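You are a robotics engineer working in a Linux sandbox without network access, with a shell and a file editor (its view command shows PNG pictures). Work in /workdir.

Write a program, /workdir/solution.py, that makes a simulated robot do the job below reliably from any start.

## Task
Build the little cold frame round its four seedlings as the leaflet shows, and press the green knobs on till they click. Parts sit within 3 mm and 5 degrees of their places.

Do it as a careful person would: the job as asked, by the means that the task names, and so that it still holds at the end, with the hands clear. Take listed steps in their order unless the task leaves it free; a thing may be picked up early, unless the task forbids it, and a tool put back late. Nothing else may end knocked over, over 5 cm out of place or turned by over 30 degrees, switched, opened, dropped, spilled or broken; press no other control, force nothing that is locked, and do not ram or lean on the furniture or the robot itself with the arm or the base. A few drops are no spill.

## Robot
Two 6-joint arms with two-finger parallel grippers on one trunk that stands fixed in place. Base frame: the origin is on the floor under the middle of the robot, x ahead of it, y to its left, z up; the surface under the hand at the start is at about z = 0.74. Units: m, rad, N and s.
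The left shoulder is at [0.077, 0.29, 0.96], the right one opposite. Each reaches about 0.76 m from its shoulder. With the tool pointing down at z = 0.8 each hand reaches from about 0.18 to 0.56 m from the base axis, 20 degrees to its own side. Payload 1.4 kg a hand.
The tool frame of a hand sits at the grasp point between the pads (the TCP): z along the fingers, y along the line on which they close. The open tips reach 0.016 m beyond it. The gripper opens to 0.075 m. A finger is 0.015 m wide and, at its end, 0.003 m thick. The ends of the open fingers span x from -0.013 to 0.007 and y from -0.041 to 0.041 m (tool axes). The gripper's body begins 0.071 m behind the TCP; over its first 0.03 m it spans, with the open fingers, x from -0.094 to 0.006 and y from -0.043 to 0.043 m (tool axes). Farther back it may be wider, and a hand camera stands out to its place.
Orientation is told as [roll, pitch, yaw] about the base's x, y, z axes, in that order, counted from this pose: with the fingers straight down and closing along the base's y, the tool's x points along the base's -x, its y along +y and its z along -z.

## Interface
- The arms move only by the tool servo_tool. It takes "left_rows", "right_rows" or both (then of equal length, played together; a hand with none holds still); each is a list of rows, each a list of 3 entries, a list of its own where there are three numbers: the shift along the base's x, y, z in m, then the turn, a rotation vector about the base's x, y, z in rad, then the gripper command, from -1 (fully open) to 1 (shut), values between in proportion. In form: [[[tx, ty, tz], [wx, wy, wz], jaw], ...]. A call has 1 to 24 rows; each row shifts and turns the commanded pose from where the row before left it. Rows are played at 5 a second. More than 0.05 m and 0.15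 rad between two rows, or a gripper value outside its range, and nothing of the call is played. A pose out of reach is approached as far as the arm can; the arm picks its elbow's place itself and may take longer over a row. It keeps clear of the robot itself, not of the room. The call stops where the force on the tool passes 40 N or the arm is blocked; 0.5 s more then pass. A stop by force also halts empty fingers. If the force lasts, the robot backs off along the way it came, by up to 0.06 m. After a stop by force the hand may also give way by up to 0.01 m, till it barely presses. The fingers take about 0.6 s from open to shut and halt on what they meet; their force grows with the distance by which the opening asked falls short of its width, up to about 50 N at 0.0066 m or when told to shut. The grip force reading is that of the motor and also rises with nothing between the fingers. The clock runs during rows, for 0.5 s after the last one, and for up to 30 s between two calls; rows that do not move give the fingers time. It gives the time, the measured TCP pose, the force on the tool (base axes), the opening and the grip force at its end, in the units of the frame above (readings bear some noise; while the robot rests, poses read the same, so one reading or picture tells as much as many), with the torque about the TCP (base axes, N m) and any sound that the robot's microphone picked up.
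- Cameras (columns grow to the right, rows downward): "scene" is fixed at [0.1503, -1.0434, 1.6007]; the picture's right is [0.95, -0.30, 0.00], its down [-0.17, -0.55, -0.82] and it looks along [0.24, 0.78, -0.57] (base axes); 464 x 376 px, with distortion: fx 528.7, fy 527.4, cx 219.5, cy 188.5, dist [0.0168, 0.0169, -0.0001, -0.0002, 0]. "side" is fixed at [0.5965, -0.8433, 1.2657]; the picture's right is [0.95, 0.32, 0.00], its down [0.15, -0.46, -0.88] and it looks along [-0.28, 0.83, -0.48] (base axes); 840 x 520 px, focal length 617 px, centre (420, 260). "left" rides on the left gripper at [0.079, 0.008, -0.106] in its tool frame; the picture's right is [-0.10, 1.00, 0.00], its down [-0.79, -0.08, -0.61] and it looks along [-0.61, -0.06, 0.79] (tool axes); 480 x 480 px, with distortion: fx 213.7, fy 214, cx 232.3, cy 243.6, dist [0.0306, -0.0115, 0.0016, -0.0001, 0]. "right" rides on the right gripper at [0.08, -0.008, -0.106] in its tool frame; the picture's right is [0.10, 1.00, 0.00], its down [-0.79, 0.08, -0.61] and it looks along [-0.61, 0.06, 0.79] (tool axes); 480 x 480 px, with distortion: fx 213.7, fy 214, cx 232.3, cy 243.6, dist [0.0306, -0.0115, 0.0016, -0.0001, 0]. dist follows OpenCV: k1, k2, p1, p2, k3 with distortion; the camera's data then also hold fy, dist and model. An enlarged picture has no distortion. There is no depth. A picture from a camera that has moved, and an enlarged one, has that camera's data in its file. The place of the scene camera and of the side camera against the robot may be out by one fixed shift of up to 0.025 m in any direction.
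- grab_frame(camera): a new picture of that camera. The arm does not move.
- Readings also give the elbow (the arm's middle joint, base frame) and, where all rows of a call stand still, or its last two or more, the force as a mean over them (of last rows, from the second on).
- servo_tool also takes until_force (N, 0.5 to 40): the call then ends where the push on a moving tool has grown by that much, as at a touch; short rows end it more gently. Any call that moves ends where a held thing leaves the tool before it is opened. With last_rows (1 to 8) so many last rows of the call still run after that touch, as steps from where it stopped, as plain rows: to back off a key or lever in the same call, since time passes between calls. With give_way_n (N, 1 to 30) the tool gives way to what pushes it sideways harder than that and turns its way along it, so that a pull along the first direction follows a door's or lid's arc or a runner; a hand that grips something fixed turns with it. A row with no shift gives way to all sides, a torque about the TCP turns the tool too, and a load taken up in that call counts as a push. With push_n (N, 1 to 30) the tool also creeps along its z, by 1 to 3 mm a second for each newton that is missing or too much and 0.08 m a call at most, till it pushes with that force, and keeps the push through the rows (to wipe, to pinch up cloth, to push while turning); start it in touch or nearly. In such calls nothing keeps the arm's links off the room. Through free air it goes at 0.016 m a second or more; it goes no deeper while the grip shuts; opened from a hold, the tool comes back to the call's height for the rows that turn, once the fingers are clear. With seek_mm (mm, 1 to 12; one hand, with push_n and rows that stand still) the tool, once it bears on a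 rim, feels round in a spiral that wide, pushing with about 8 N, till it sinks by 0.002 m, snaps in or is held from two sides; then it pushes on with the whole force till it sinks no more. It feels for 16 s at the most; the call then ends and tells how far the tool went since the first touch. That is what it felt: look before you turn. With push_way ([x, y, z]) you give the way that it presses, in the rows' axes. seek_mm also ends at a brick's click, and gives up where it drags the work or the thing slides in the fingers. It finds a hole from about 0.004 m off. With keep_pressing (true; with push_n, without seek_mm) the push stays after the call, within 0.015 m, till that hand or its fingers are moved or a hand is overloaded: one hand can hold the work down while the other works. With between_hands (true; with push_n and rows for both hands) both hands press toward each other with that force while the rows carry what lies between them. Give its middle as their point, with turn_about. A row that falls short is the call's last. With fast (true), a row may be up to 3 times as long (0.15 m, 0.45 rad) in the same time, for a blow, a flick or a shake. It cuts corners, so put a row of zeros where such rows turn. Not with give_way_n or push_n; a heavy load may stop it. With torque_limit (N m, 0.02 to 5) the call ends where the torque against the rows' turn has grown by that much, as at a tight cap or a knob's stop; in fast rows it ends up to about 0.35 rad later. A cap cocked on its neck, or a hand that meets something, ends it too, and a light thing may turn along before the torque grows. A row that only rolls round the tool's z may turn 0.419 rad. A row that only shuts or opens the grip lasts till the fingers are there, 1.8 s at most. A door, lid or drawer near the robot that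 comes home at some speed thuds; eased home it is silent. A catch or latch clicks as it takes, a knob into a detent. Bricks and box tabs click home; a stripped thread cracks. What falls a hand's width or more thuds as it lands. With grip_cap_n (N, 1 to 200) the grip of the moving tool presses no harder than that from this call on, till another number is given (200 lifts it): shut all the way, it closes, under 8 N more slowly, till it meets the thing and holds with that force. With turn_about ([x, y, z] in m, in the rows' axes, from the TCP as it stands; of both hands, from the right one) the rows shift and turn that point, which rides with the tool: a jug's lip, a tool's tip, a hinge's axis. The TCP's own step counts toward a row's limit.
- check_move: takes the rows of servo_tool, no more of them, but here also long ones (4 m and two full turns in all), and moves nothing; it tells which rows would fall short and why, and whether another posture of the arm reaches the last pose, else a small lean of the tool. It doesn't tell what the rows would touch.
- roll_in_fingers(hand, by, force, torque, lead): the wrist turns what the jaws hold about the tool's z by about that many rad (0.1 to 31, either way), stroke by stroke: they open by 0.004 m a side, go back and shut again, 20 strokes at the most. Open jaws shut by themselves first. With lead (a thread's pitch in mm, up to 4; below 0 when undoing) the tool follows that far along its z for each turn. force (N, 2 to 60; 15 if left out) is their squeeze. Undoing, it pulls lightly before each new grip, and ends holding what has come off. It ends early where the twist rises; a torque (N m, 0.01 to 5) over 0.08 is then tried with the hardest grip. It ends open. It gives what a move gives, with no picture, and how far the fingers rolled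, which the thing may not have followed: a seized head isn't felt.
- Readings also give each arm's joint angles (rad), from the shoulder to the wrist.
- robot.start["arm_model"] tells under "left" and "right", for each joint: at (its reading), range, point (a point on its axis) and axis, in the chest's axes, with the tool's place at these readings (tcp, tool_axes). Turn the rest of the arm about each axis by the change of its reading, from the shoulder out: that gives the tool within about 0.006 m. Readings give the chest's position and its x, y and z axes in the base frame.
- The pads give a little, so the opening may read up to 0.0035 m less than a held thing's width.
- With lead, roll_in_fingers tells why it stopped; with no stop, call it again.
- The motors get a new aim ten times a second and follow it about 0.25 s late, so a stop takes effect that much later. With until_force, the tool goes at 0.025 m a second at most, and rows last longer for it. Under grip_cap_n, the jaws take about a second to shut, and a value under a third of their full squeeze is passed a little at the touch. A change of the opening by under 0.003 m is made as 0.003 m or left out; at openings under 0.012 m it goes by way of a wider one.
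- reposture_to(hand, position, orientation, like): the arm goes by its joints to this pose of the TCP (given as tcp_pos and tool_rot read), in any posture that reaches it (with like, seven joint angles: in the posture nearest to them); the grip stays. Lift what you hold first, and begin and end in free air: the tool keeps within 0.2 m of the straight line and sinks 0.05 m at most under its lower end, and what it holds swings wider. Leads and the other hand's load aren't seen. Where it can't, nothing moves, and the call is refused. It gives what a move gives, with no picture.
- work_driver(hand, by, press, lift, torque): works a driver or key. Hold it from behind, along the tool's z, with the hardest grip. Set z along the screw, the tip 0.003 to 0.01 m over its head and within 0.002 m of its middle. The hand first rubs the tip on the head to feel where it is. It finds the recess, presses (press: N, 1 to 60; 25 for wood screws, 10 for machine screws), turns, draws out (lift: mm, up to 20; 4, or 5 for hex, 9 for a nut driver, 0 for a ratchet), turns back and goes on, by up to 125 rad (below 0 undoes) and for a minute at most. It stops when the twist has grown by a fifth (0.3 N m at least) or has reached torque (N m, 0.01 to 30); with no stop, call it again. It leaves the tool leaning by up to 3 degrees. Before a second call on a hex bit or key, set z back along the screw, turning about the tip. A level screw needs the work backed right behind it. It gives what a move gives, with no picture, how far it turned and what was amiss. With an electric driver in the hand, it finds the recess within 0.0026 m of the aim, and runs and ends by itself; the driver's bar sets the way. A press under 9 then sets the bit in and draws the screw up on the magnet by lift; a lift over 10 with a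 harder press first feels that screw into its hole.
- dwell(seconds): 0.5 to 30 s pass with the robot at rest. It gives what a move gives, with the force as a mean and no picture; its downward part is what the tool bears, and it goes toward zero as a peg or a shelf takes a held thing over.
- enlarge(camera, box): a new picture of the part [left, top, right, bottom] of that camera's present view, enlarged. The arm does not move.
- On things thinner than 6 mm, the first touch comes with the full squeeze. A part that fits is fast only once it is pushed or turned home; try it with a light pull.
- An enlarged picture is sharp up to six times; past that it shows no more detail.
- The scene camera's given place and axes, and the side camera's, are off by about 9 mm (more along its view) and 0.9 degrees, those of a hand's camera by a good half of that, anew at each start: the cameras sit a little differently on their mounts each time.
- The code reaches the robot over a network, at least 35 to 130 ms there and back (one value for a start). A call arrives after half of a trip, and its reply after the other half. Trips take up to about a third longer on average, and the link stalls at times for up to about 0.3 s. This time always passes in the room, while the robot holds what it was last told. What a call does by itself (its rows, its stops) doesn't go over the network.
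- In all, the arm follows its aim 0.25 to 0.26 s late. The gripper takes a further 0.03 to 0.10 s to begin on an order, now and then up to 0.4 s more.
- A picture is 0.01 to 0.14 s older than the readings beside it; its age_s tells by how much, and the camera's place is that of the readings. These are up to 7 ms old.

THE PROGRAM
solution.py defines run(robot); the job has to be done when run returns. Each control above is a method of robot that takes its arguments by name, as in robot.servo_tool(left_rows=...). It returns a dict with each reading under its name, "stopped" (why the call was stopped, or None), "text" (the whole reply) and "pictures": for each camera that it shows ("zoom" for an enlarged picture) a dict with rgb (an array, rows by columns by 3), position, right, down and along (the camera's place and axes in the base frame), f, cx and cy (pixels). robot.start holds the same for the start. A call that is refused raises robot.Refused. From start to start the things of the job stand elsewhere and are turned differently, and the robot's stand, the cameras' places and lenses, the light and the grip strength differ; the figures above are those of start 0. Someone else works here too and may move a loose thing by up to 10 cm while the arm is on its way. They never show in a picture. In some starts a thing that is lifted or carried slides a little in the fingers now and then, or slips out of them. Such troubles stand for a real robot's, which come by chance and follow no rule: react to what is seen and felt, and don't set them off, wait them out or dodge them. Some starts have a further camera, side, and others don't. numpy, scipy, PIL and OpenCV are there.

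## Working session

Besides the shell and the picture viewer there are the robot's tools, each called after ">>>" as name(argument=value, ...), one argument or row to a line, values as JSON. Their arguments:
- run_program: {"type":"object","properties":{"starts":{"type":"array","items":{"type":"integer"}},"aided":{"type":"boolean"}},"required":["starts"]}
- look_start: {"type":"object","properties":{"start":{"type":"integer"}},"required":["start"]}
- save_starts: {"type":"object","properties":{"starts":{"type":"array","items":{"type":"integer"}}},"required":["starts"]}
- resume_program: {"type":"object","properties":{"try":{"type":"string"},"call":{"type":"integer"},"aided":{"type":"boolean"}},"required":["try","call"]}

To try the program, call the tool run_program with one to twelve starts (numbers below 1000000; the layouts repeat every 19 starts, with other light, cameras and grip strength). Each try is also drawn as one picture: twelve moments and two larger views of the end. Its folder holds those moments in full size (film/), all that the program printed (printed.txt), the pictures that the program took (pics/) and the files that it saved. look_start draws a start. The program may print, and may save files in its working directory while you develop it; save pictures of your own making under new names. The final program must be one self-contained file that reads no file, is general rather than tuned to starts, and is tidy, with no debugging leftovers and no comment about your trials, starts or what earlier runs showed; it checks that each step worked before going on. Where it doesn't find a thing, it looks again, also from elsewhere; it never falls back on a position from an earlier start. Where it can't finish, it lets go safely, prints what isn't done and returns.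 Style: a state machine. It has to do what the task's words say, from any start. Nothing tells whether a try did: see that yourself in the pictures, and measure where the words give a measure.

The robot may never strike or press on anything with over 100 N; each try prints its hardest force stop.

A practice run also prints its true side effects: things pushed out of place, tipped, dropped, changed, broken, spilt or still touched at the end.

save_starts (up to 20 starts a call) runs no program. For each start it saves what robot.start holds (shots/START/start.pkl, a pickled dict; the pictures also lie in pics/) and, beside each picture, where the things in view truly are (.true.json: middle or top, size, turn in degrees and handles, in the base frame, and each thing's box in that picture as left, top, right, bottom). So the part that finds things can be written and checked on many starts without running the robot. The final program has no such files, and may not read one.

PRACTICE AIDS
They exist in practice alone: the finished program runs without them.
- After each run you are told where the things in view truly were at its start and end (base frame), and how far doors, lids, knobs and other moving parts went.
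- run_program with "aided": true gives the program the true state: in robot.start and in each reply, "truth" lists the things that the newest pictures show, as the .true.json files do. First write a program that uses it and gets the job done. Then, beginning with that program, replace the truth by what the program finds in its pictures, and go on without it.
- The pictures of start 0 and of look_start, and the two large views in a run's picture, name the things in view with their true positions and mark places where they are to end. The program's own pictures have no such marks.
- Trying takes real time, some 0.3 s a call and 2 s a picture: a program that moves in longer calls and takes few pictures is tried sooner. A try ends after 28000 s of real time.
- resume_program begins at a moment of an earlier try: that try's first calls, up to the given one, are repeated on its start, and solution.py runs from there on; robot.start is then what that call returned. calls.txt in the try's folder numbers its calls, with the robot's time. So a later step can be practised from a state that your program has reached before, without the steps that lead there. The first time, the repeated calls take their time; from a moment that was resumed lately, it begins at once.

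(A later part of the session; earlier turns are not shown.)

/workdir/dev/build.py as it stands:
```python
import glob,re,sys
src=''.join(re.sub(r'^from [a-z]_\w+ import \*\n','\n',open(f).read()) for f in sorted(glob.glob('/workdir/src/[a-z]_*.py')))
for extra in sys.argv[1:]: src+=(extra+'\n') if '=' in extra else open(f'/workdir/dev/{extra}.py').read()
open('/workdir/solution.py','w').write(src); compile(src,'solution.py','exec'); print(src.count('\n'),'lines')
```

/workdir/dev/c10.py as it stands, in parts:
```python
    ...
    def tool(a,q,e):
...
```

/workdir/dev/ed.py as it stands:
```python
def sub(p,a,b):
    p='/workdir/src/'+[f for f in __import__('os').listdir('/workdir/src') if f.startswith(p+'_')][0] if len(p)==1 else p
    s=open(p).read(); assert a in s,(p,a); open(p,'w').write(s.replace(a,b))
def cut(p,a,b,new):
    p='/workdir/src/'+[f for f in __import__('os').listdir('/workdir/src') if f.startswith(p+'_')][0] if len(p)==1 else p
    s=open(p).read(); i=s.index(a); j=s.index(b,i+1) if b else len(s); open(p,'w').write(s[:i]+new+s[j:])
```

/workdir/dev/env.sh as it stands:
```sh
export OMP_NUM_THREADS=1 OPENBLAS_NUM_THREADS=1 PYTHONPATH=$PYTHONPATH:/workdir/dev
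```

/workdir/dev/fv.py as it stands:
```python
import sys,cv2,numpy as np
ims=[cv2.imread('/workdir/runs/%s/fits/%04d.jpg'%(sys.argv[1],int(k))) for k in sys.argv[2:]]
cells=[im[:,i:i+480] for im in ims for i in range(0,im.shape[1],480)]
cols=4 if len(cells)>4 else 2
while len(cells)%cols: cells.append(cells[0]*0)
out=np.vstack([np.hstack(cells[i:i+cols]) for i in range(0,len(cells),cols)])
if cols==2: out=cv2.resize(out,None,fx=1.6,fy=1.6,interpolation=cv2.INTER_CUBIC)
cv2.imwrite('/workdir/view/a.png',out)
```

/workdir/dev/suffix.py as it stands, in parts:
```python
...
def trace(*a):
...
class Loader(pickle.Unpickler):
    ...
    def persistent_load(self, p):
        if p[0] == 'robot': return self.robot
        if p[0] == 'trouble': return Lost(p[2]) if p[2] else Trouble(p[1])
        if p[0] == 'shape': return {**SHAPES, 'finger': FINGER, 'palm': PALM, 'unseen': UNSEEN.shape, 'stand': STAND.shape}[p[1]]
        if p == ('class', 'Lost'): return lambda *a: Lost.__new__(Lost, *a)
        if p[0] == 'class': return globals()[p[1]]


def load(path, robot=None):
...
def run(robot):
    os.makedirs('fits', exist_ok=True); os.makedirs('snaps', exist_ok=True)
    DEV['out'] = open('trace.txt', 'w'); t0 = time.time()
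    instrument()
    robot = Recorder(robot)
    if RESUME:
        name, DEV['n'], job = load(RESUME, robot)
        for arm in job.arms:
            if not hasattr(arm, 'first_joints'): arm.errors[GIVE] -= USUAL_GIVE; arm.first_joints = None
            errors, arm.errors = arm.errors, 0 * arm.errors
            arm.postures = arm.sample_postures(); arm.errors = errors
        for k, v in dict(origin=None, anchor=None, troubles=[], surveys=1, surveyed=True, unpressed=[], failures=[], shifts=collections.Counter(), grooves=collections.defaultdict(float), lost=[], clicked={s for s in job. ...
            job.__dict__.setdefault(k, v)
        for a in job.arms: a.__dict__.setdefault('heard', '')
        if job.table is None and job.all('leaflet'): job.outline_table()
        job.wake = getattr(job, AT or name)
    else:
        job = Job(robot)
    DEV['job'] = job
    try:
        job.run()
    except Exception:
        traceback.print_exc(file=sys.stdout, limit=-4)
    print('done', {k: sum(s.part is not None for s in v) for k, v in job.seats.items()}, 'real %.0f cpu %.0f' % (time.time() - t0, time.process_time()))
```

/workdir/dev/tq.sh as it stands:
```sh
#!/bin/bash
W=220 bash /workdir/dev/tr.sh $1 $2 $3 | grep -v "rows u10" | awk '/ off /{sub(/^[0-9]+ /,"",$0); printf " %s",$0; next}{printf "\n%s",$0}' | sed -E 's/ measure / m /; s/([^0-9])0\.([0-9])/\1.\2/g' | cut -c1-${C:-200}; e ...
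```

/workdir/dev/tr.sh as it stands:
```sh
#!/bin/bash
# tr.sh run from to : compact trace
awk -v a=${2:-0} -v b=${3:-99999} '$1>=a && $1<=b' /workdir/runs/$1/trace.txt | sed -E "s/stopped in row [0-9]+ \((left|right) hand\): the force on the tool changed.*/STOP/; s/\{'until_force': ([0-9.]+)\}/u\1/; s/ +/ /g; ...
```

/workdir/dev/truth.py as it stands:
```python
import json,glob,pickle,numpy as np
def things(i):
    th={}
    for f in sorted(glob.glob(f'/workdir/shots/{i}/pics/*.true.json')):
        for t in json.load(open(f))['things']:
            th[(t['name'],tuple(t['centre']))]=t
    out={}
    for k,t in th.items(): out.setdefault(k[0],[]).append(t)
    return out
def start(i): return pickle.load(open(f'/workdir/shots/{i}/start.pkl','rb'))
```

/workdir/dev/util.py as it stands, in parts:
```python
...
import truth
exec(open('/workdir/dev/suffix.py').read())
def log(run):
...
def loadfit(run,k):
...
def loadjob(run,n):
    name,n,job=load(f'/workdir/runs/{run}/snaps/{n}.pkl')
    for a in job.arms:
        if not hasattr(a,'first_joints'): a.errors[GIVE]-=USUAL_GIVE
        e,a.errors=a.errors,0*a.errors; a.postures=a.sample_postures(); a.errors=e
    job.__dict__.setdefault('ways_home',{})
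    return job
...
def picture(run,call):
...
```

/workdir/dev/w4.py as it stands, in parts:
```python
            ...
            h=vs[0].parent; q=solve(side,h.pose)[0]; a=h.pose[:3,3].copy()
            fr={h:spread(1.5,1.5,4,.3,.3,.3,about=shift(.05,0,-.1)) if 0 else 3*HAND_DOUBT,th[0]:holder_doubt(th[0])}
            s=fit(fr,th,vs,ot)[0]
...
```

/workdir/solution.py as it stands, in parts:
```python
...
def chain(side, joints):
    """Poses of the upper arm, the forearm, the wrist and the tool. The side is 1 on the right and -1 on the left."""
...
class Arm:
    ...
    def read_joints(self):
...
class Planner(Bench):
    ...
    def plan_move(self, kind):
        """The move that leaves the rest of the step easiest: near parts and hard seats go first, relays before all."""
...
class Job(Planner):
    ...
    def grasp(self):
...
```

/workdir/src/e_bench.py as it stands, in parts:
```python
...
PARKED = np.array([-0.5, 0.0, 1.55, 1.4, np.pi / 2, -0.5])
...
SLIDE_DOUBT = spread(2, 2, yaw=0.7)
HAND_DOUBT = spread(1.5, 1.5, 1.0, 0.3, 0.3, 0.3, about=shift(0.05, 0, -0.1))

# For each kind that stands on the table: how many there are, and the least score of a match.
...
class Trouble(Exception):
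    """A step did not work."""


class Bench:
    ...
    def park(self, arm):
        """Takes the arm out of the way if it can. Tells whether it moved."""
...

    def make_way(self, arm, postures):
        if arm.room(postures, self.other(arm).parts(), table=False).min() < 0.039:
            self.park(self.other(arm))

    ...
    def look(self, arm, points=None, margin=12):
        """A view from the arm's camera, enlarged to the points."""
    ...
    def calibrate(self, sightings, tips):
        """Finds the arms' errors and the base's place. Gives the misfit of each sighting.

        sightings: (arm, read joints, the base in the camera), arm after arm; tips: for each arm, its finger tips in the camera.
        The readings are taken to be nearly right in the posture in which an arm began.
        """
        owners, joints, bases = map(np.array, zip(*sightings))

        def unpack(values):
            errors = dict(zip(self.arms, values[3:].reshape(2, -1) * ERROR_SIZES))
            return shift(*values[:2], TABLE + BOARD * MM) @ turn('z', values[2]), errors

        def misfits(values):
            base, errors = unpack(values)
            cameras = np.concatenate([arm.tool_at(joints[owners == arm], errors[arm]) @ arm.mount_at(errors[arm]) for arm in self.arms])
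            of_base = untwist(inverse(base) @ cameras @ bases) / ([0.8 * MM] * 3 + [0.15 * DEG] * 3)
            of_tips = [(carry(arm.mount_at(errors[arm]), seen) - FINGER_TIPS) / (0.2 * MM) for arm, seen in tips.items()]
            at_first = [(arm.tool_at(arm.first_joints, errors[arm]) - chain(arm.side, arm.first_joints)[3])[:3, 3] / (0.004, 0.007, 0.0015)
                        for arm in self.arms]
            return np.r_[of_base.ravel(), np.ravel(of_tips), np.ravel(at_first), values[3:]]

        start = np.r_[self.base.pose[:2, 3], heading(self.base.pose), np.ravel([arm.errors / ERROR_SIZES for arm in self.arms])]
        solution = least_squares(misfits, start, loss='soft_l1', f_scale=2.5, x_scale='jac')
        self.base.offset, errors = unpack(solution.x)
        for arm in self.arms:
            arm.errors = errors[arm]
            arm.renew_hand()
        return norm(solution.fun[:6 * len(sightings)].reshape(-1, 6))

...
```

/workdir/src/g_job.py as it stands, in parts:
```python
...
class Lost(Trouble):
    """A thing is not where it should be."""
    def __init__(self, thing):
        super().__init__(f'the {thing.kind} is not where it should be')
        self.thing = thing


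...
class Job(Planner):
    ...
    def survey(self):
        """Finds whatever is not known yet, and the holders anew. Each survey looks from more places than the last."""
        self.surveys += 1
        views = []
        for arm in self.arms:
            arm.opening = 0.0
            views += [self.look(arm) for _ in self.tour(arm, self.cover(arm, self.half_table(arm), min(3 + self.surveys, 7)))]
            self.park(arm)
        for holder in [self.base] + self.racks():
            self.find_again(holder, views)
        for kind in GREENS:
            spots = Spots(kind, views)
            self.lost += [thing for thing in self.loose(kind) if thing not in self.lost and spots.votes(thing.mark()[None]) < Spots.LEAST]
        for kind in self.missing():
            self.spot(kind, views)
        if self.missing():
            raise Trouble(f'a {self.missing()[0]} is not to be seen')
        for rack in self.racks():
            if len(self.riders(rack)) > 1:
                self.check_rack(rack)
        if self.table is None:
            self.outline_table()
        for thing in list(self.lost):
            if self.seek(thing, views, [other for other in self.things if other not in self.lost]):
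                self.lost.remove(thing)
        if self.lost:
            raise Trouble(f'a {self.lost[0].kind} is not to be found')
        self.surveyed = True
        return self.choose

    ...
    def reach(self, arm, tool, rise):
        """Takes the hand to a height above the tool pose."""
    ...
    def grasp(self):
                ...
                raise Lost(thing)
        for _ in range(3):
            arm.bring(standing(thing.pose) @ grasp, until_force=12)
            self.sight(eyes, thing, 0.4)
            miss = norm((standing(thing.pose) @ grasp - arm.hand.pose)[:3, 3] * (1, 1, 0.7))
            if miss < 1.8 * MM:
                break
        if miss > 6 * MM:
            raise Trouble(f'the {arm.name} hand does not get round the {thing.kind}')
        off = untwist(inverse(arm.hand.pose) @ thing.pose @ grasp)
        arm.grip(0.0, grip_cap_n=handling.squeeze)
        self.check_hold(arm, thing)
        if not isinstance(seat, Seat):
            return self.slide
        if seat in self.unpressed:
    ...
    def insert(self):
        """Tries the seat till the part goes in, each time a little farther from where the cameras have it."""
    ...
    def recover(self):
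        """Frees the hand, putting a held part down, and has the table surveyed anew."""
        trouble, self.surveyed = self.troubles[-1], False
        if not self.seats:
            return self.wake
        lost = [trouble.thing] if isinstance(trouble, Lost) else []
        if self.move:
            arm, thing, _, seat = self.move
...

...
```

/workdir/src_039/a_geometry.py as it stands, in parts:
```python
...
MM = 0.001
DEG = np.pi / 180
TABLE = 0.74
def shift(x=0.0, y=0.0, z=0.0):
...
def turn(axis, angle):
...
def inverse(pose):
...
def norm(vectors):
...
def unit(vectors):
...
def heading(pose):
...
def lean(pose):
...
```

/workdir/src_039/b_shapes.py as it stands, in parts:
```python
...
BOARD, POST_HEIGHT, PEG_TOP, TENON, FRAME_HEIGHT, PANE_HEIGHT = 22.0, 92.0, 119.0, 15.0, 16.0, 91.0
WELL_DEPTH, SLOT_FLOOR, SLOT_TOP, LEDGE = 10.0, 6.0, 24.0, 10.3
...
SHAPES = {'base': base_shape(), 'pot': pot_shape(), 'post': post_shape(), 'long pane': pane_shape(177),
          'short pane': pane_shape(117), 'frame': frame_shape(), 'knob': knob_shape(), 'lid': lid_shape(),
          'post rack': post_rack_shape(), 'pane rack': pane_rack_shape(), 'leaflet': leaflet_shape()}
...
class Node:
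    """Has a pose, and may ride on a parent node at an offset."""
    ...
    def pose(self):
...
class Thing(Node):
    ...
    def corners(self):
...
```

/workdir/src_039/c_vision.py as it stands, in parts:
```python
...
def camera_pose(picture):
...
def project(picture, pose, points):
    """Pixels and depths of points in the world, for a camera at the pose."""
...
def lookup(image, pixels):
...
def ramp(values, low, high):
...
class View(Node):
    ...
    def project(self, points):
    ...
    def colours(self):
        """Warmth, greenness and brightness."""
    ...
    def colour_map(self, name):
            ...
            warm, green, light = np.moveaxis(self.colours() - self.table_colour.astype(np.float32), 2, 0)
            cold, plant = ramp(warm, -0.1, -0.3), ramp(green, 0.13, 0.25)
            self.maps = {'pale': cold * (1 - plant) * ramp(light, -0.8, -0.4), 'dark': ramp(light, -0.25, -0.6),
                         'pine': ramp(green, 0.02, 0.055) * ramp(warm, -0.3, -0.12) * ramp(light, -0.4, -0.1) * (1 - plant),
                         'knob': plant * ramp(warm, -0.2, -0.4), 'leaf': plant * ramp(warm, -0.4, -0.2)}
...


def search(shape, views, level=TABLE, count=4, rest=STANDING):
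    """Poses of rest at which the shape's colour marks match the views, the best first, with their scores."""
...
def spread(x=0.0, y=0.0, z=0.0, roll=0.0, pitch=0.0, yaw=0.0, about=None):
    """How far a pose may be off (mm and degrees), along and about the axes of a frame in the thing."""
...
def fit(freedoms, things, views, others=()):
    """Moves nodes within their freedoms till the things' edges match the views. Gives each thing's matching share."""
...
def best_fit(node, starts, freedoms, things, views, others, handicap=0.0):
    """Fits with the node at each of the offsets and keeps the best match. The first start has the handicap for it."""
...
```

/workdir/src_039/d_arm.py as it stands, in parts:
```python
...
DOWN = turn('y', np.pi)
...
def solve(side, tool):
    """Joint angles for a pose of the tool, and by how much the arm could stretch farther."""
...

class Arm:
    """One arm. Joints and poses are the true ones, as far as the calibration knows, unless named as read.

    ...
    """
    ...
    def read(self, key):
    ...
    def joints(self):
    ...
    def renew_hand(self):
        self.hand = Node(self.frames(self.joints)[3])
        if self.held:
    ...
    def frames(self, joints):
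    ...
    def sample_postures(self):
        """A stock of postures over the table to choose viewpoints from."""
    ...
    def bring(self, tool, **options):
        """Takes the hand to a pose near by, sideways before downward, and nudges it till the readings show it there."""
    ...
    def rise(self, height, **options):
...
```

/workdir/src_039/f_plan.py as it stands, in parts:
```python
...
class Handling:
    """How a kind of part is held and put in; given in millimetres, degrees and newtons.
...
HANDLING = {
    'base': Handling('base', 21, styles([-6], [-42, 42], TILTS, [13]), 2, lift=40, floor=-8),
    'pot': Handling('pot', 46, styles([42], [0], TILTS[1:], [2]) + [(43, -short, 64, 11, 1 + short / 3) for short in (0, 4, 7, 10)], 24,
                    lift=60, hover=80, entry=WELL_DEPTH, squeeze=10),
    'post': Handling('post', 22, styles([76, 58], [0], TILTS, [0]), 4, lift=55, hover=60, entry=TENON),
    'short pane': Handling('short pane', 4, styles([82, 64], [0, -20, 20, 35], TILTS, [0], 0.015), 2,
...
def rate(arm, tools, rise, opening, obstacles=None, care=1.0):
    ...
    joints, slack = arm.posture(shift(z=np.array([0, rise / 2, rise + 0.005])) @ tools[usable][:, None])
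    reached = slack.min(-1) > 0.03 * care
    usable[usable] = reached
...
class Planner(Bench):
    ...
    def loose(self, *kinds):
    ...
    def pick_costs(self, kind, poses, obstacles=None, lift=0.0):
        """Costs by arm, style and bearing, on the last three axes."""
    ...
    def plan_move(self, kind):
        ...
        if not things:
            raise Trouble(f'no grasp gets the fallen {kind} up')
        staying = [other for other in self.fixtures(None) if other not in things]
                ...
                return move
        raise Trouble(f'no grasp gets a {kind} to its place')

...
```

View /workdir/view/a.png

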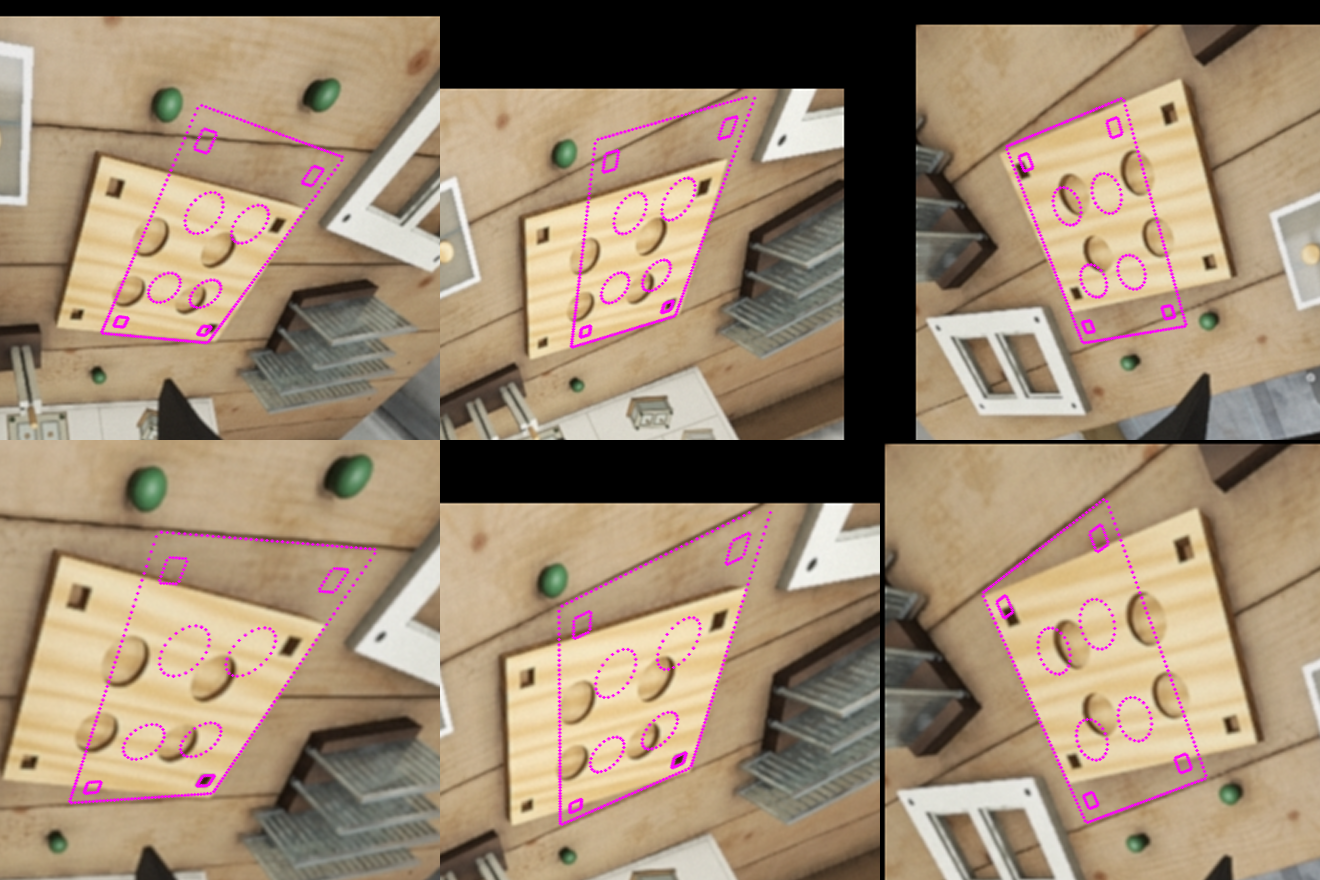

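```bash
cd /workdir/dev; . ./env.sh; grep -n "pine" ../src/*.py | cut -c1-220; cat > w7.py <<'EOF'
from util import *
runs=[os.path.basename(d) for d in sorted(glob.glob('/workdir/runs/0[34]*')) if os.path.exists(d+'/snaps/0.pkl') and os.path.exists(d+'/pics')]
half=int(sys.argv[1]); res=[]
for run in runs[half::2]:
    n=int(next(l for l in open(f'/workdir/runs/{run}/trace.txt') if 'STATE survey' in l).split()[0])
    j=load(f'/workdir/runs/{run}/snaps/{n}.pkl')[2]
    calls=[int(l.split()[0]) for l in open(f'/workdir/runs/{run}/calls.txt') if 'enlarge' in l]
    for c in [c for c in calls if c<n]:
        p=picture(run,c)
        if p['f']/p['rgb'].shape[0]>.47 and c%3: continue
        cam=camera_pose(p)
        qs=[solve(a.side,cam@inverse(a.given_mount)) for a in j.arms]
        k=int(c>=[int(l.split()[0]) for l in open(f'/workdir/runs/{run}/trace.txt') if 'calibrate' in l][1]+1)
        if run=='043_start86' and c>27: continue
        arm=j.arms[k]; arm.reading=dict(arm.reading); arm.reading[arm.name+'_joint angles']=np.insert(qs[k][0],2,0); arm.opening=.075; arm.renew_hand(); arm.snap=lambda *a:p
        v=j.look(arm); 
        if (lookup(v.clear,v.project(j.base.corners())[0])>.5).mean()<.8: continue
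        warm,green,light=np.moveaxis(v.colours()-v.table_colour.astype(np.float32),2,0); plant=ramp(green,.13,.25)
        v.colour_map('pine'); row=[]
        for w in (0,.05,.1,.15):
            v.maps['pine']=ramp(green+w*light.clip(0,None),.02,.055)*ramp(warm,-.3,-.12)*ramp(light,-.4,-.1)*(1-plant)
            r,s=search(SHAPES['base'],[v],level=TABLE+BOARD*MM,count=1)[0]
            o=inverse(j.base.pose)@r; row.append([s,norm(o[:2,3])*1000,abs((heading(o)/DEG+90)%180-90)])
        res.append(row)
        if np.max(np.array(row)[:,1])>14 or np.max(np.array(row)[:,2])>10: print(run,c,np.round(row,2).tolist())
        arm.reading[arm.name+'_joint angles']=np.insert(PARKED,2,0)
res=np.array(res); print(len(res),'mean',res.mean(0).tolist(),'min score',res[...,0].min(0),'bad',((res[...,1]>14)|(res[...,2]>10)).sum(0))
EOF
(python w7.py 0 > /tmp/a0 2>&1 & python w7.py 1 > /tmp/a1 2>&1; wait); cat /tmp/a0 /tmp/a1 | cut -c1-330
```

```text
../src/b_shapes.py:134:    marks = [('pine', 1, border(105, 75, 0)), ('pine', -1, border(130, 100, 0))]
../src/c_vision.py:73:                         'pine': ramp(green, 0.02, 0.055) * ramp(warm, -0.3, -0.12) * ramp(light, -0.4, -0.1) * (1 - plant),
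043_start86 27 [[0.34, 39.59, 87.42], [0.65, 3.58, 3.42], [0.87, 10.6, 3.42], [0.92, 3.58, 2.58]]
175 mean [[0.9368186645848411, 4.650205094527684, 1.9463385267605515], [0.963775840146201, 4.420114298225653, 1.432329756367998], [0.9665267263139997, 4.691887547493549, 1.4510209075738025], [0.9586166783741542, 4.910413200587013, 1.4077986249306254]] min score [0.34 0.65 0.83 0.73] bad [1 0 0 0]
033_start44 33 [[1.0, 0.87, 0.15], [1.0, 0.87, 0.15], [0.99, 3.15, 0.15], [0.98, 15.03, 0.15]]
034_start50 54 [[0.6, 68.76, 88.88], [0.6, 68.76, 88.88], [0.6, 68.76, 88.88], [0.6, 68.76, 88.88]]
186 mean [[0.9435299429842221, 5.040474240179616, 2.0842156231828786], [0.964747485614592, 5.031595366842469, 2.026019629081347], [0.9659765449262434, 5.226239153921939, 2.051609673822152], [0.958787573922065, 5.628693764557541, 2.050567445960724]] min score [0.53 0.6  0.6  0.6 ] bad [1 1 1 2]
```

```bash
cd /workdir; C=170 bash dev/tq.sh 043_start86 335 380 | head -30;  C=150 bash dev/tq.sh 043_start84 245 304 | head -30
```

```text
335 fit 92 carry post [.78] post .8/1.7
338 STATE insert
340 fit 93 m post [.74 .97] base .9/.1 hand 1.8/.5 hand 1.4/.6 post .7/1.5 off [-3.05 4.23 63.98] [ 2.39 .51 -.21] miss 5.8
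346 fit 94 m post [.82 .96] base .9/.2 hand .8/.1 hand 1.0/.3 post .2/.2 off [ 2.15 -1.74 16.24] [-.28 -.48 -.38] miss 3.0
351 fit 95 m post [.8 .95] base .1/.1 hand .2/.0 hand .3/.4 post .3/.2 off [-.25 .08 15.95] [0. .17 .07] miss .3
354 fit 96 m post [.8 .95] base .0/.0 hand .1/.0 hand 1.2/.3 post .3/.2 off [-.2 .09 15.94] [-.04 .12 .03] miss .2
359 fit 97 m post [.77 .96] base .1/.0 hand .1/.0 hand .8/.4 post .1/.1 off [ .19 .35 20.97] [ .09 -.07 .06] miss .4
365 fit 98 m post [.77 .96] base .3/.1 hand .2/.1 hand .5/.3 post .1/.1 off [ 1.16 .9 18.75] [ .09 -.15 -.24] miss 1.5
371 fit 99 m post [.79 .96] base .2/.0 hand .2/.0 hand .4/.4 post .1/.1 off [-1.22 .13 16.48] [.04 .3 .1 ] miss 1.3
372 r 1 rows u8 at [372.3, 265.3, 866.2] F [1.0, -.2, 5.4] w 21.2 g 50.9 
373 r 1 rows u8 at [371.8, 268.0, 866.3] F [1.2, 2.5, 1.8] w 21.2 g 51.2 STOP
375 fit 100 m post [.78 .94] base .5/.0 hand .7/.1 hand 1.4/.4 post 6.7/4.6 off [-.7 -.56 14.18] [-2.81 .4 .51] miss 1.5
378 fit 101 m post [.79 .95] base .2/.0 hand .3/.0 hand .3/.5 post .2/.4 off [-.46 -3.9 17.08] [-4.22 .25 .16] miss 4.9
378 TROUBLE the post does not go in
378 STATE recover
379 r 1 rows {} at [372.3, 266.2, 869.4] F [-.6, .1, .0] w 21.2 g 50.8 
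380 STATE carry


245 STATE carry
246 fit 63 carry post [.87] post .3/.5
249 STATE insert
251 fit 64 m post [.86 .95] base .3/.0 hand .5/.2 hand .6/.2 post .2/.5 off [ .56 1.27 63.83] [1.06 .04 .11] miss 1.6
257 fit 65 m post [.82 .92] base .6/.1 hand .5/.3 hand .3/.2 post .3/.1 off [ 2.29 .63 18.37] [ .05 -.3 -.03] miss 2.5
263 fit 66 m post [.82 .94] base .0/.1 hand .1/.0 hand 1.9/.1 post .3/.1 off [ .81 -.34 15.67] [-.11 0. -.21] miss .9
266 fit 67 m post [.83 .94] base .5/.0 hand .5/.0 hand 1.3/.1 post .1/.1 off [ 1.07 -.13 17.79] [-.11 -.2 -.18] miss 1.2
267 r 1 rows u8 at [365.2, 271.4, 867.0] F [.1, -1.8, 2.8] w 21.3 g 52.8 
269 fit 68 m post [.82 .94] base .4/.0 hand .4/.1 hand 1.4/.3 post .1/.0 off [ 1.05 .89 14. ] [ .26 -.2 -.19] miss 1.5
272 fit 69 m post [.82 .9 ] base .4/.1 hand .4/.1 hand 1.4/.3 post .3/.3 off [ 1.26 1.02 15.41] [ .41 -.1 -.13] miss 1.7
277 fit 70 m post [.84 .86] base .6/.2 hand .6/.1 hand 1.2/.4 post .5/.2 off [ .97 .89 20.6 ] [ .25 0. -.1 ] miss 1.4
283 fit 71 m post [.82 .94] base .6/.1 hand .4/.1 hand .9/.2 post .2/.3 off [-1.35 -1.11 14.55] [-.44 -.11 .3 ] miss 1.8
289 fit 72 m post [.83 .95] base .7/.1 hand .8/.1 hand 1.0/.4 post .3/.5 off [-2.17 .27 16.47] [ .04 -.14 -.02] miss 2.2
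295 fit 73 m post [.83 .94] base .7/.2 hand .8/.1 hand 1.8/.2 post .3/.3 off [-1.47 -.68 14.63] [.1 .48 .16] miss 1.7
298 fit 74 m post [.83 .93] base .2/.0 hand .4/.0 hand .5/.1 post .3/.1 off [ .81 .63 19.78] [ .18 0. -.04] miss 1.1
299 r 1 rows u8 at [365.3, 270.3, 865.1] F [.5, .9, 1.5] w 21.3 g 53.5 
300 r 1 rows u8 at [365.1, 270.3, 853.1] F [.1, -1.3, 2.5] w 21.3 g 53.1 
302 fit 75 m post [.84 .97] base .6/.1 hand .6/.1 hand 2.1/.1 post .4/.2 off [.53 .13 .75] [ .38 .01 -.16] miss .6
302 STATE release
303 r 1 rows {} at [365.5, 269.6, 852.0] F [-1.5, -1.7, .5] w 28.2 g .0 
304 STATE verify
```

```bash
cd /workdir/dev; . ./env.sh; cat > _e.py <<'EOF'
from ed import *
sub('c', "'pine': ramp(green, 0.02, 0.055) * ramp(warm, -0.3, -0.12) * ramp(light, -0.4, -0.1) * (1 - plant),",
 "'pine': yellow * ramp(warm, -0.3, -0.12) * ramp(light, -0.4, -0.1) * (1 - plant),")
sub('c', "            cold, plant = ramp(warm, -0.1, -0.3), ramp(green, 0.13, 0.25)\n",
 "            cold, plant = ramp(warm, -0.1, -0.3), ramp(green, 0.13, 0.25)\n            yellow = ramp(green + 0.08 * light.clip(0, None), 0.02, 0.055)\n")
sub('d', '''class Arm:
''', '''class Hand(Node):
    """Where the tool is, and how far it may be off from there: the farther, the more the elbow is stretched."""

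    def __init__(self, pose, elbow):
        super().__init__(pose)
        self.doubt = (1 + 2.5 * ramp(elbow, 0.9, 0.45)) * spread(1.5, 1.5, 1.0, 0.3, 0.3, 0.3, about=shift(0.05, 0, -0.1))


class Arm:
''')
sub('d', "self.hand = Node(self.frames(self.joints)[3])", "self.hand = Hand(self.frames(self.joints)[3], self.joints[2])")
sub('e', "HAND_DOUBT = spread(1.5, 1.5, 1.0, 0.3, 0.3, 0.3, about=shift(0.05, 0, -0.1))\n", "")
sub('e', "HAND_DOUBT", "view.parent.doubt")
sub('e', '''    """A step did not work."""
''', '''    """A step did not work. It may name a thing whose place is then in doubt."""

    def __init__(self, reason, thing=None):
        super().__init__(reason)
        self.thing = thing
''')
sub('g', '''        super().__init__(f'the {thing.kind} is not where it should be')
        self.thing = thing
''', '''        super().__init__(f'the {thing.kind} is not where it should be', thing)
''')
sub('g', "does not get round the {thing.kind}')", "does not get round the {thing.kind}', thing)")
sub('g', "        lost = [trouble.thing] if isinstance(trouble, Lost) else []\n", "")
sub('g', "        trouble, self.surveyed = self.troubles[-1], False\n", "        lost, self.surveyed = [self.troubles[-1].thing], False\n")
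sub('f', "no grasp gets the fallen {kind} up')", "no grasp gets the fallen {kind} up', self.loose(kind)[0])")
sub('f', "no grasp gets a {kind} to its place')", "no grasp gets a {kind} to its place', things[0])")
sub('f', "slack.min(-1) > 0.03 * care", "slack.min(-1) > 0.05 * care - 0.02")
sub('g', '''        views = []
        for arm in self.arms:
            arm.opening = 0.0
''', '''        self.park_both()
        views = []
        for arm in self.arms:
            arm.opening = 0.0
''')
sub('g', '''        for arm in self.arms:
            self.park(arm)
''', '''        self.park_both()
''')
sub('e', '''    def make_way(''', '''    def park_both(self):
        """The first arm gets a second turn, as the other one may have been in its way."""
        for arm in self.arms + self.arms[:1]:
            self.park(arm)

    def make_way(''')
sub('/workdir/dev/suffix.py', "return Lost(p[2]) if p[2] else Trouble(p[1])", "return Trouble(p[1], p[2])")
sub('/workdir/dev/suffix.py', "a.__dict__.setdefault('heard', '')", "a.__dict__.setdefault('heard', ''); a.hand.__dict__.setdefault('doubt', Hand(a.hand.pose, a.joints[2]).doubt)")
sub('/workdir/dev/util.py', "a.postures=a.sample_postures(); a.errors=e", "a.postures=a.sample_postures(); a.errors=e; a.hand.__dict__.setdefault('doubt', Hand(a.hand.pose, a.joints[2]).doubt)")
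EOF
python _e.py; rm _e.py; cat > w8.py <<'EOF'
from util import *
runs=[os.path.basename(d) for d in sorted(glob.glob('/workdir/runs/0[34]*')) if os.path.exists(d+'/snaps/0.pkl')]
out=[]
for run in runs:
    n=int(next(l for l in open(f'/workdir/runs/{run}/trace.txt') if 'STATE survey' in l).split()[0])
    j=load(f'/workdir/runs/{run}/snaps/{n}.pkl')[2]
    d=np.arange(-20,25.)*MM; u=unit(np.array([.692,.273]))
    c=j.pick_costs('pot',shift(.752+d*u[0],-.027+d*u[1],TABLE)).min((1,2,3))
    out.append(round(d[np.isfinite(c)].max()*1000))
print(out)
for k in (39,40,41,42):
    fr,th,vs,ot=loadfit('043_start91',k); h=vs[0].parent; q=solve(1,h.pose)[0]; fr[h]=Hand(h.pose,q[2]).doubt
    a=th[0].pose[:3,3]*1000; b=h.pose[:3,3]*1000; s=fit(fr,th,vs,ot)
    print(k,q[2].round(2),'pot',th[0].pose[:3,3]*1000-a,'hand',h.pose[:3,3]*1000-b,s)
EOF
python w8.py
```

```text
[1, 2, 4, 2, 4, 4, 3, 2, 4, 0, 2, 1, 4, 3, 3, 4, -1, 2, 4, 2, 3, -1, 3, 4, 4, 3, 3, 4, -1, 1, 3, 4, 3, 3, -2, 0, 4, 4, 3, 4, 3, 0, 2, 3, 4, 4, 3, 3, -1, 1, 4, -1, 3, -1, 3, 2, 4, 4, 4, 3, 3, 3, 3, 4, 3, 3, 3, -1]
39 0.55 pot [-0.12  1.36  0.03] hand [-0.17 -2.06 -3.41] [0.85]
40 0.52 pot [-0.06  0.14  0.01] hand [-0.47 -1.66 -5.54] [0.77]
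41 0.38 pot [-0.32 -0.15  0.01] hand [ 0.58  0.95 -6.11] [0.83]
42 0.3 pot [-0.61 -0.19  0.01] hand [ 1.72  0.74 -9.45] [0.82]
```

```bash
cd /workdir/dev; . ./env.sh; cat > far.py <<'EOF'
_pm = Job.plan_move
def _far(self, kind):
    if self.loose('pot')[0].pose[0, 3] < .72: return _pm(self, kind)
    keep = HANDLING['pot']
    HANDLING['pot'] = Handling('pot', 46, [(43, -SHORT, 64, 11, 1)], 24, lift=60, hover=80, entry=WELL_DEPTH, squeeze=10)
    try: return _pm(self, kind)
    finally: HANDLING['pot'] = keep
Job.plan_move = _far
EOF
python build.py suffix far "SHORT=16" "STOP_AFTER=['pot']" "RESUME='/workdir/runs/043_start91/snaps/153.pkl'" "AT='choose'"
```

```text
2469 lines
```

>>> resume_program(
  try="043_start91",
  call=153,
)

```text
start 91: the program ran to its end; ended at 1090 s after 449 calls; force stops 0; side effects: none; picture: runs/044_start91/film.png
truly, at the start (base frame, m): frame base middle [0.434, 0.161, 0.751], turned -83.0 degrees; potted seedling middle [0.752, -0.027, 0.776], turned -171.0 degrees; potted seedling middle [0.453, -0.103, 0.776], turned -23.0 degrees; potted seedling middle [0.427, -0.193, 0.776], turned -155.0 degrees; potted seedling middle [0.391, -0.326, 0.776], turned 97.0 degrees; corner post middle [0.543, -0.02, 0.814], turned 175.0 degrees; corner post middle [0.538, -0.076, 0.814], turned 85.0 degrees; corner post middle [0.534, -0.132, 0.814], turned 175.0 degrees; corner post middle [0.529, -0.187, 0.814], turned 85.0 degrees; short pane middle [0.496, 0.446, 0.791], turned -81.0 degrees; short pane middle [0.536, 0.452, 0.791], turned -81.0 degrees; long pane middle [0.575, 0.459, 0.791], turned -81.0 degrees; long pane middle [0.615, 0.465, 0.791], turned -81.0 degrees; top frame middle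 [0.355, 0.484, 0.748], turned -93.0 degrees; frame lid middle [0.317, -0.03, 0.755], turned -91.0 degrees; frame lid middle [0.302, -0.171, 0.755], turned -82.0 degrees
truly, at the end (base frame, m): frame base middle [0.434, 0.161, 0.751], turned -83.0 degrees; potted seedling middle [0.782, -0.032, 0.776], turned 8.0 degrees; potted seedling middle [0.457, 0.205, 0.788], turned -31.0 degrees; potted seedling middle [0.41, 0.115, 0.788], turned -89.0 degrees; potted seedling middle [0.469, 0.124, 0.788], turned 89.0 degrees; corner post middle [0.543, -0.02, 0.814], turned 175.0 degrees; corner post middle [0.538, -0.076, 0.814], turned 85.0 degrees; corner post middle [0.534, -0.132, 0.814], turned 175.0 degrees; corner post middle [0.529, -0.187, 0.814], turned 85.0 degrees; short pane middle [0.496, 0.446, 0.791], turned -81.0 degrees; short pane middle [0.536, 0.452, 0.791], turned -81.0 degrees; long pane middle [0.575, 0.459, 0.791], turned -81.0 degrees; long pane middle [0.615, 0.465, 0.791], turned -81.0 degrees; top frame middle [0.355, 0.484, 0.748], turned -93.0 degrees; frame lid middle [0.317, -0.03, 0.755], turned -91.0 degrees; frame lid middle [0.302, -0.171, 0.755], turned -82.0 degrees
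166 grasp trouble: the pot is not where it should be
235 choose trouble: no grasp gets a pot to its place
272 choose trouble: no grasp gets a pot to its place
313 choose trouble: no grasp gets a pot to its place
354 choose trouble: no grasp gets a pot to its place
395 choose trouble: no grasp gets a pot to its place
436 choose trouble: no grasp gets a pot to its place
477 choose trouble: no grasp gets a pot to its place
518 choose trouble: no grasp gets a pot to its place
559 choose trouble: no grasp gets a pot to its place
600 choose trouble: no grasp gets a pot to its place
Stopped, since no grasp gets a pot to its place.
Not done: 1 x pot, 4 x post, 2 x short pane, 2 x long pane, 1 x frame, 4 x knob, 2 x lid.
done {'pot': 3, 'post': 0, 'short pane': 0, 'long pane': 0, 'frame': 0, 'knob': 0, 'lid': 0} real 730 cpu 179
```

```bash
cd /workdir; r=$(ls runs | tail -1); echo $r; C=170 bash dev/tq.sh $r 153 260 | head -40
```

```text
044_start91

153 STATE choose
153 STATE grasp right pot [751.06 -28. 740. ] to [397. 199. 752.] tilt 64
155 fit 1 sight pot [.85] hand 4.0/.5 pot .8/.0
156 r 4 rows u12 at [734.9, -24.8, 803.7] F [-3.2, -2.4, 1.2] w 62.4 g .0 
157 r 1 rows u12 at [737.2, -25.6, 805.8] F [-.2, -.6, .0] w 62.4 g .2 
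158 fit 2 sight pot [.79] hand 4.9/.7 pot .3/.0
159 r 1 rows u12 at [734.8, -24.2, 802.2] F [2.2, 1.3, -.7] w 62.4 g .2 
160 r 1 rows u12 at [735.3, -23.6, 803.5] F [.6, .1, -1.1] w 62.4 g .1 
161 r 1 rows u12 at [736.1, -23.4, 805.5] F [-1.7, -.8, -.2] w 62.4 g .2 
162 r 1 rows u12 at [734.4, -24.8, 802.7] F [3.6, 1.5, -.6] w 62.4 g .0 
163 fit 3 sight pot [.81] hand 5.7/.8 pot .3/.0
164 r 1 rows u12 at [735.8, -24.0, 807.7] F [2.1, .7, -1.0] w 62.4 g .1 
165 fit 4 sight pot [.8] hand 6.6/.7 pot .3/.0
166 r 1 rows {'grip_cap_n': 10} at [736.9, -23.5, 811.9] F [1.6, .7, -.4] w .0 g 20.5 
166 TROUBLE the pot is not where it should be
166 STATE recover
167 r 1 rows {} at [736.9, -23.5, 811.9] F [.9, .1, -.2] w .0 g 20.6 
168 r 1 rows {} at [736.9, -23.5, 811.9] F [-.7, -1.1, .0] w 61.6 g .1 
169 STATE choose
169 STATE survey
194 JUMP 5 find_again base [.79] .2/.2 [431.96 160.76 762. ] [0. 0. 1.]
194 JUMP 6 find_again post rack [.75] .2/.1 [ 533.56 -105.17 738.45] [0. 0. 1.]
194 JUMP 7 find_again pane rack [.66] 3.1/.2 [554.17 454.93 740.01] [0. 0. 1.]
196 fit 8 check_rack post rack [.82] post 1.7/.1
196 fit 9 check_rack post rack [.82] post .0/.0
196 fit 10 check_rack post [.9] post .2/.2
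196 fit 11 check_rack post [.91] post .1/.2
196 fit 12 check_rack post [.92] post .1/.2
196 fit 13 check_rack post [.93] post .2/.2
198 fit 14 check_rack pane rack [.72] pane 1.9/.1
198 fit 15 check_rack pane rack [.72] pane .0/.0
198 fit 16 check_rack short pane [.77] short .3/.1
198 fit 17 check_rack short pane [.79] short .2/.1
198 fit 18 check_rack long pane [.74] long .2/.1
198 fit 19 check_rack long pane [.7] long .2/.1
198 green [780. -35. 800.] 2.79
202 green [780. -35. 805.] 5.98
202 JUMP 20 examine pot [.89] 32.2/.7 [782.96 -33.41 738.47] [-.01 -0. 1. ]
202 fit 21 examine pot [.89] hand .3/.0 hand .2/.0 pot .1/.0
```

```bash
cd /workdir/dev; . ./env.sh; cat > w9.py <<'EOF'
from util import *
import re
for d in sorted(glob.glob('/workdir/runs/0[34]*')):
    run=os.path.basename(d)
    if not os.path.exists(d+'/trace.txt'): continue
    L=open(d+'/trace.txt').read().split('\n'); on=False
    for i,l in enumerate(L):
        if 'STATE' in l: on='STATE grasp' in l and 'pot' in l and 'tilt 64' in l; n0=int(l.split()[0])
        if on and 'grip_cap' in l:
            k=[int(m.split()[3]) for m in L[:i] if ' fit ' in m][-1]
            j=load(f'{d}/snaps/{n0}.pkl')[2]; side=j.move.arm.side
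            fr,th,vs,ot=loadfit(run,k); h=vs[0].parent; q=solve(side,h.pose)[0]; fr[h]=Hand(h.pose,q[2]).doubt; s=fit(fr,th,vs,ot)
            def rel(tool,pot):
                u=unit(tool[:2,2]); v=(pot-tool)[:3,3]*1000; return np.array([v[:2]@u,u[0]*v[1]-u[1]*v[0],-v[2],180-lean(tool)/DEG])
            at=lambda m:np.array(eval(re.search(r'at (\[.*?\])',m).group(1)))
            prev=[m for m in L[:i] if ' rows ' in m][-1]
            nxt=[m for m in L[i:] if ' fit ' in m][0]
            print(run,'plan',rel(j.move.grasp,np.eye(4))[[0,2]],'real',rel(h.pose,th[0].pose),'elbow %.2f'%q[2],'grip moved',at(l)-at(prev),re.search(r'w \S+',l).group(0),nxt.split()[-1])
EOF
python w9.py
```

```text
Traceback (most recent call last):
  File "/workdir/dev/w9.py", line 12, in <module>
    fr,th,vs,ot=loadfit(run,k); h=vs[0].parent; q=solve(side,h.pose)[0]; fr[h]=Hand(h.pose,q[2]).doubt; s=fit(fr,th,vs,ot)
                ~~~~~~~^^^^^^^
  File "/workdir/dev/util.py", line 15, in loadfit
    fr,th,vs,ot=load(f'/workdir/runs/{run}/fits/{k:04d}.pkl')
                ~~~~^^^^^^^^^^^^^^^^^^^^^^^^^^^^^^^^^^^^^^^^^
  File "<string>", line 78, in load
FileNotFoundError: [Errno 2] No such file or directory: '/workdir/runs/030_start110/fits/0240.pkl'
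```

```bash
cd /workdir/dev; . ./env.sh; sed -i "s#if not os.path.exists(d+'/trace.txt'): continue#if not os.path.exists(d+'/fits'): continue#" w9.py; python w9.py
```

```text
034_start53 plan [17.76 46.02] real [14.46  1.14 40.4  63.47] elbow 0.30 grip moved [3.8 1.9 7.7] w 44.2 7.5/3.5
036_start72 plan [17.76 46.02] real [15.28 -0.89 45.   62.25] elbow 0.30 grip moved [ 0.1 -0.2 -0.5] w 44.2 3.6/1.2
044_start91 plan [17.76 46.02] real [17.98  0.34 45.74 64.06] elbow 0.55 grip moved [1.1 0.5 4.2] w 0.0 1.7/0.1
```

```bash
cd /workdir/dev; . ./env.sh; tail -14 ../solution.py | cut -c1-150; awk '$1>=154 && $1<=168' ../runs/044_start91/glides.txt; cat > w10.py <<'EOF'
from util import *
np.set_printoptions(precision=3)
j=loadjob('044_start91',166); a=j.arms[1]
for c in (155,158,163,165):
    t=camera_pose(picture('044_start91',c))@inverse(a.given_mount); print(c,solve(1,t)[0],t[:3,3]*1000,180-lean(t)/DEG)
t=chain(1,a.read_joints())[3]; print(166,a.read_joints(),t[:3,3]*1000,180-lean(t)/DEG); print(a.reading['text'][:200]); print(j.move.grasp[:3,3])
EOF
python w10.py; python fv.py 044_start91 2 4
```

```text
        traceback.print_exc(file=sys.stdout, limit=-4)
    print('done', {k: sum(s.part is not None for s in v) for k, v in job.seats.items()}, 'real %.0f cpu %.0f' % (time.time() - t0, time.process_time()
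_pm = Job.plan_move
def _far(self, kind):
    if self.loose('pot')[0].pose[0, 3] < .72: return _pm(self, kind)
    keep = HANDLING['pot']
    HANDLING['pot'] = Handling('pot', 46, [(43, -SHORT, 64, 11, 1)], 24, lift=60, hover=80, entry=WELL_DEPTH, squeeze=10)
    try: return _pm(self, kind)
    finally: HANDLING['pot'] = keep
Job.plan_move = _far
SHORT=16
STOP_AFTER=['pot']
RESUME='/workdir/runs/043_start91/snaps/153.pkl'
AT='choose'
156 1 0 -0.55 2.09 -61.6 -6.83 0.97 -0.2 -2.51 3.35 -62.96 -8.21 13.08 6.82
157 1 0 1.37 -0.88 0.54 0.96 -8.5 -4.89 2.08 -1.07 0.13 0.83 -13.91 -9.73
159 1 0 -1.38 2.07 1.13 -0.75 -0.15 5.61 -1.94 2.25 -1.68 -1.26 2.75 3.97
160 1 0 0.39 -0.12 1.13 0.37 -2.03 1.15 0.23 0.11 0.7 0.4 -0.91 0.01
161 1 0 0.23 -0.2 0.85 0.08 -1.39 1.14 0.72 0.35 2.36 1.21 -2.73 0.03
162 1 0 -0.27 -0.44 -0.1 -0.77 0.51 1.12 -1.38 -2.22 -3.78 -3.6 8.18 -2.09
164 1 0 1.68 1.2 4.98 3.48 -9.06 2.62 1.68 1.29 5.6 1.65 -10.45 5.86
155 [0.357 0.575 1.284 0.688 1.492 0.767] [533.99  -76.637 954.914] 34.3082965535163
158 [0.977 1.312 0.24  1.01  1.587 0.949] [535.906 463.293 947.846] 33.18229052591124
163 [ 0.546  0.751  0.933  0.916  1.783 -1.776] [591.685 -67.325 994.406] 33.081151305146705
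165 [ 0.48   0.709  1.164  0.442  1.643 -0.367] [597.318 -51.334 952.77 ] 47.49918763002836
166 [ 0.412  1.403  0.661 -0.117  1.705  0.103] [736.997 -23.55  812.299] 68.64848514472317
clock: 267.3
left_tcp_pos: [0.3835, 0.2817, 0.8507]
left_tool_rot: [-0.459, 0.096, 0.424]
left_wrist_force: [1.6, 1.2, -1.3]
left_mean force: [1.3, 0.39, -0.33]
left_ft_torque: [0.04, 0.03, -0.01]
lef
[-0.017 -0.005  0.046]
```

```bash
cd /workdir/dev; . ./env.sh; cat > w11.py <<'EOF'
import sys; sys.path.insert(0,'/workdir')
from solution import *
import solution
j=load('/workdir/runs/043_start91/snaps/153.pkl')[2]
print([t.pose[:3,3] for t in j.loose('pot')], type(j).plan_move)
m=j.plan_move('pot'); print(m.grasp[:3,3])
EOF
python w11.py; ls ../runs/044_start91; ls ../runs/044_start91/pics | head -12 | tr '\n' ' '; ls -la ../runs/044_start91/snaps | head -5; rm -rf ../__pycache__
```

```text
[array([ 0.45, -0.1 ,  0.74]), array([ 0.75, -0.03,  0.74])] <function _far at 0x7f3625342a20>
[-0.02 -0.    0.05]
calls.txt
film
film.png
fits
glides.txt
pics
printed.txt
snaps
solution.py
trace.txt
181_zoom.json 181_zoom.png 184_zoom.json 184_zoom.png 187_zoom.json 187_zoom.png 192_zoom.json 192_zoom.png 194_zoom.json 194_zoom.png 203_zoom.json 203_zoom.png total 368
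drwxr-xr-x 2 agent agent  4096 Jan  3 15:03 .
drwxr-xr-x 6 agent agent  4096 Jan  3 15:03 ..
-rw-r--r-- 1 agent agent 17214 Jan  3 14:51 153.pkl
-rw-r--r-- 1 agent agent 17577 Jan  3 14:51 166.pkl
```

```bash
cd /workdir/dev; . ./env.sh; cat > far.py <<'EOF'
def _rel(self, arm, pot):
    known = pot.offset
    view = self.look(arm, pot.corners(), 25)
    s = best_fit(arm.hand, [shift(z=z * MM) @ arm.hand.pose for z in (0, -6, 6, 12)], {arm.hand: Hand(arm.hand.pose, 0).doubt}, [pot], [view], self.things)
    tool = arm.hand.pose; u = unit(tool[:2, 2]); v = (pot.pose - tool)[:3, 3] * 1000
    return 'fwd %.1f side %.1f h %.1f tilt %.1f cam %.1f elbow %.2f/%.2f F %s share %.2f at %s' % (v[:2] @ u, u[0] * v[1] - u[1] * v[0], -v[2], 180 - lean(tool) / DEG,
        (view.pose - pot.pose)[2, 3] * 1000, arm.joints[2], arm.read_joints()[2], arm.read('wrist_force'), s[0], (np.array(arm.read('tcp_pos')) * 1000).round(1))
def _probe(self):
    arm, pot = self.arms[1], self.loose('pot')[1]
    bearing = np.arctan2(pot.pose[1, 3] + .3, pot.pose[0, 3] - .06)
    arm.opening = .062
    tool = pot.pose @ turn('z', bearing) @ shift(-.035, 0, .054) @ turn('y', -66 * DEG) @ DOWN
    self.reach(arm, tool, .05); arm.bring(tool)
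    for k in range(12):
        print(_rel(self, arm, pot))
        if arm.load() > 7: break
        arm.rise(-.003, until_force=8)
    arm.rise(.05)
Job.probe = _probe
EOF
python build.py suffix far "RESUME='/workdir/runs/043_start91/snaps/153.pkl'" "AT='probe'"
```

```text
2478 lines
```

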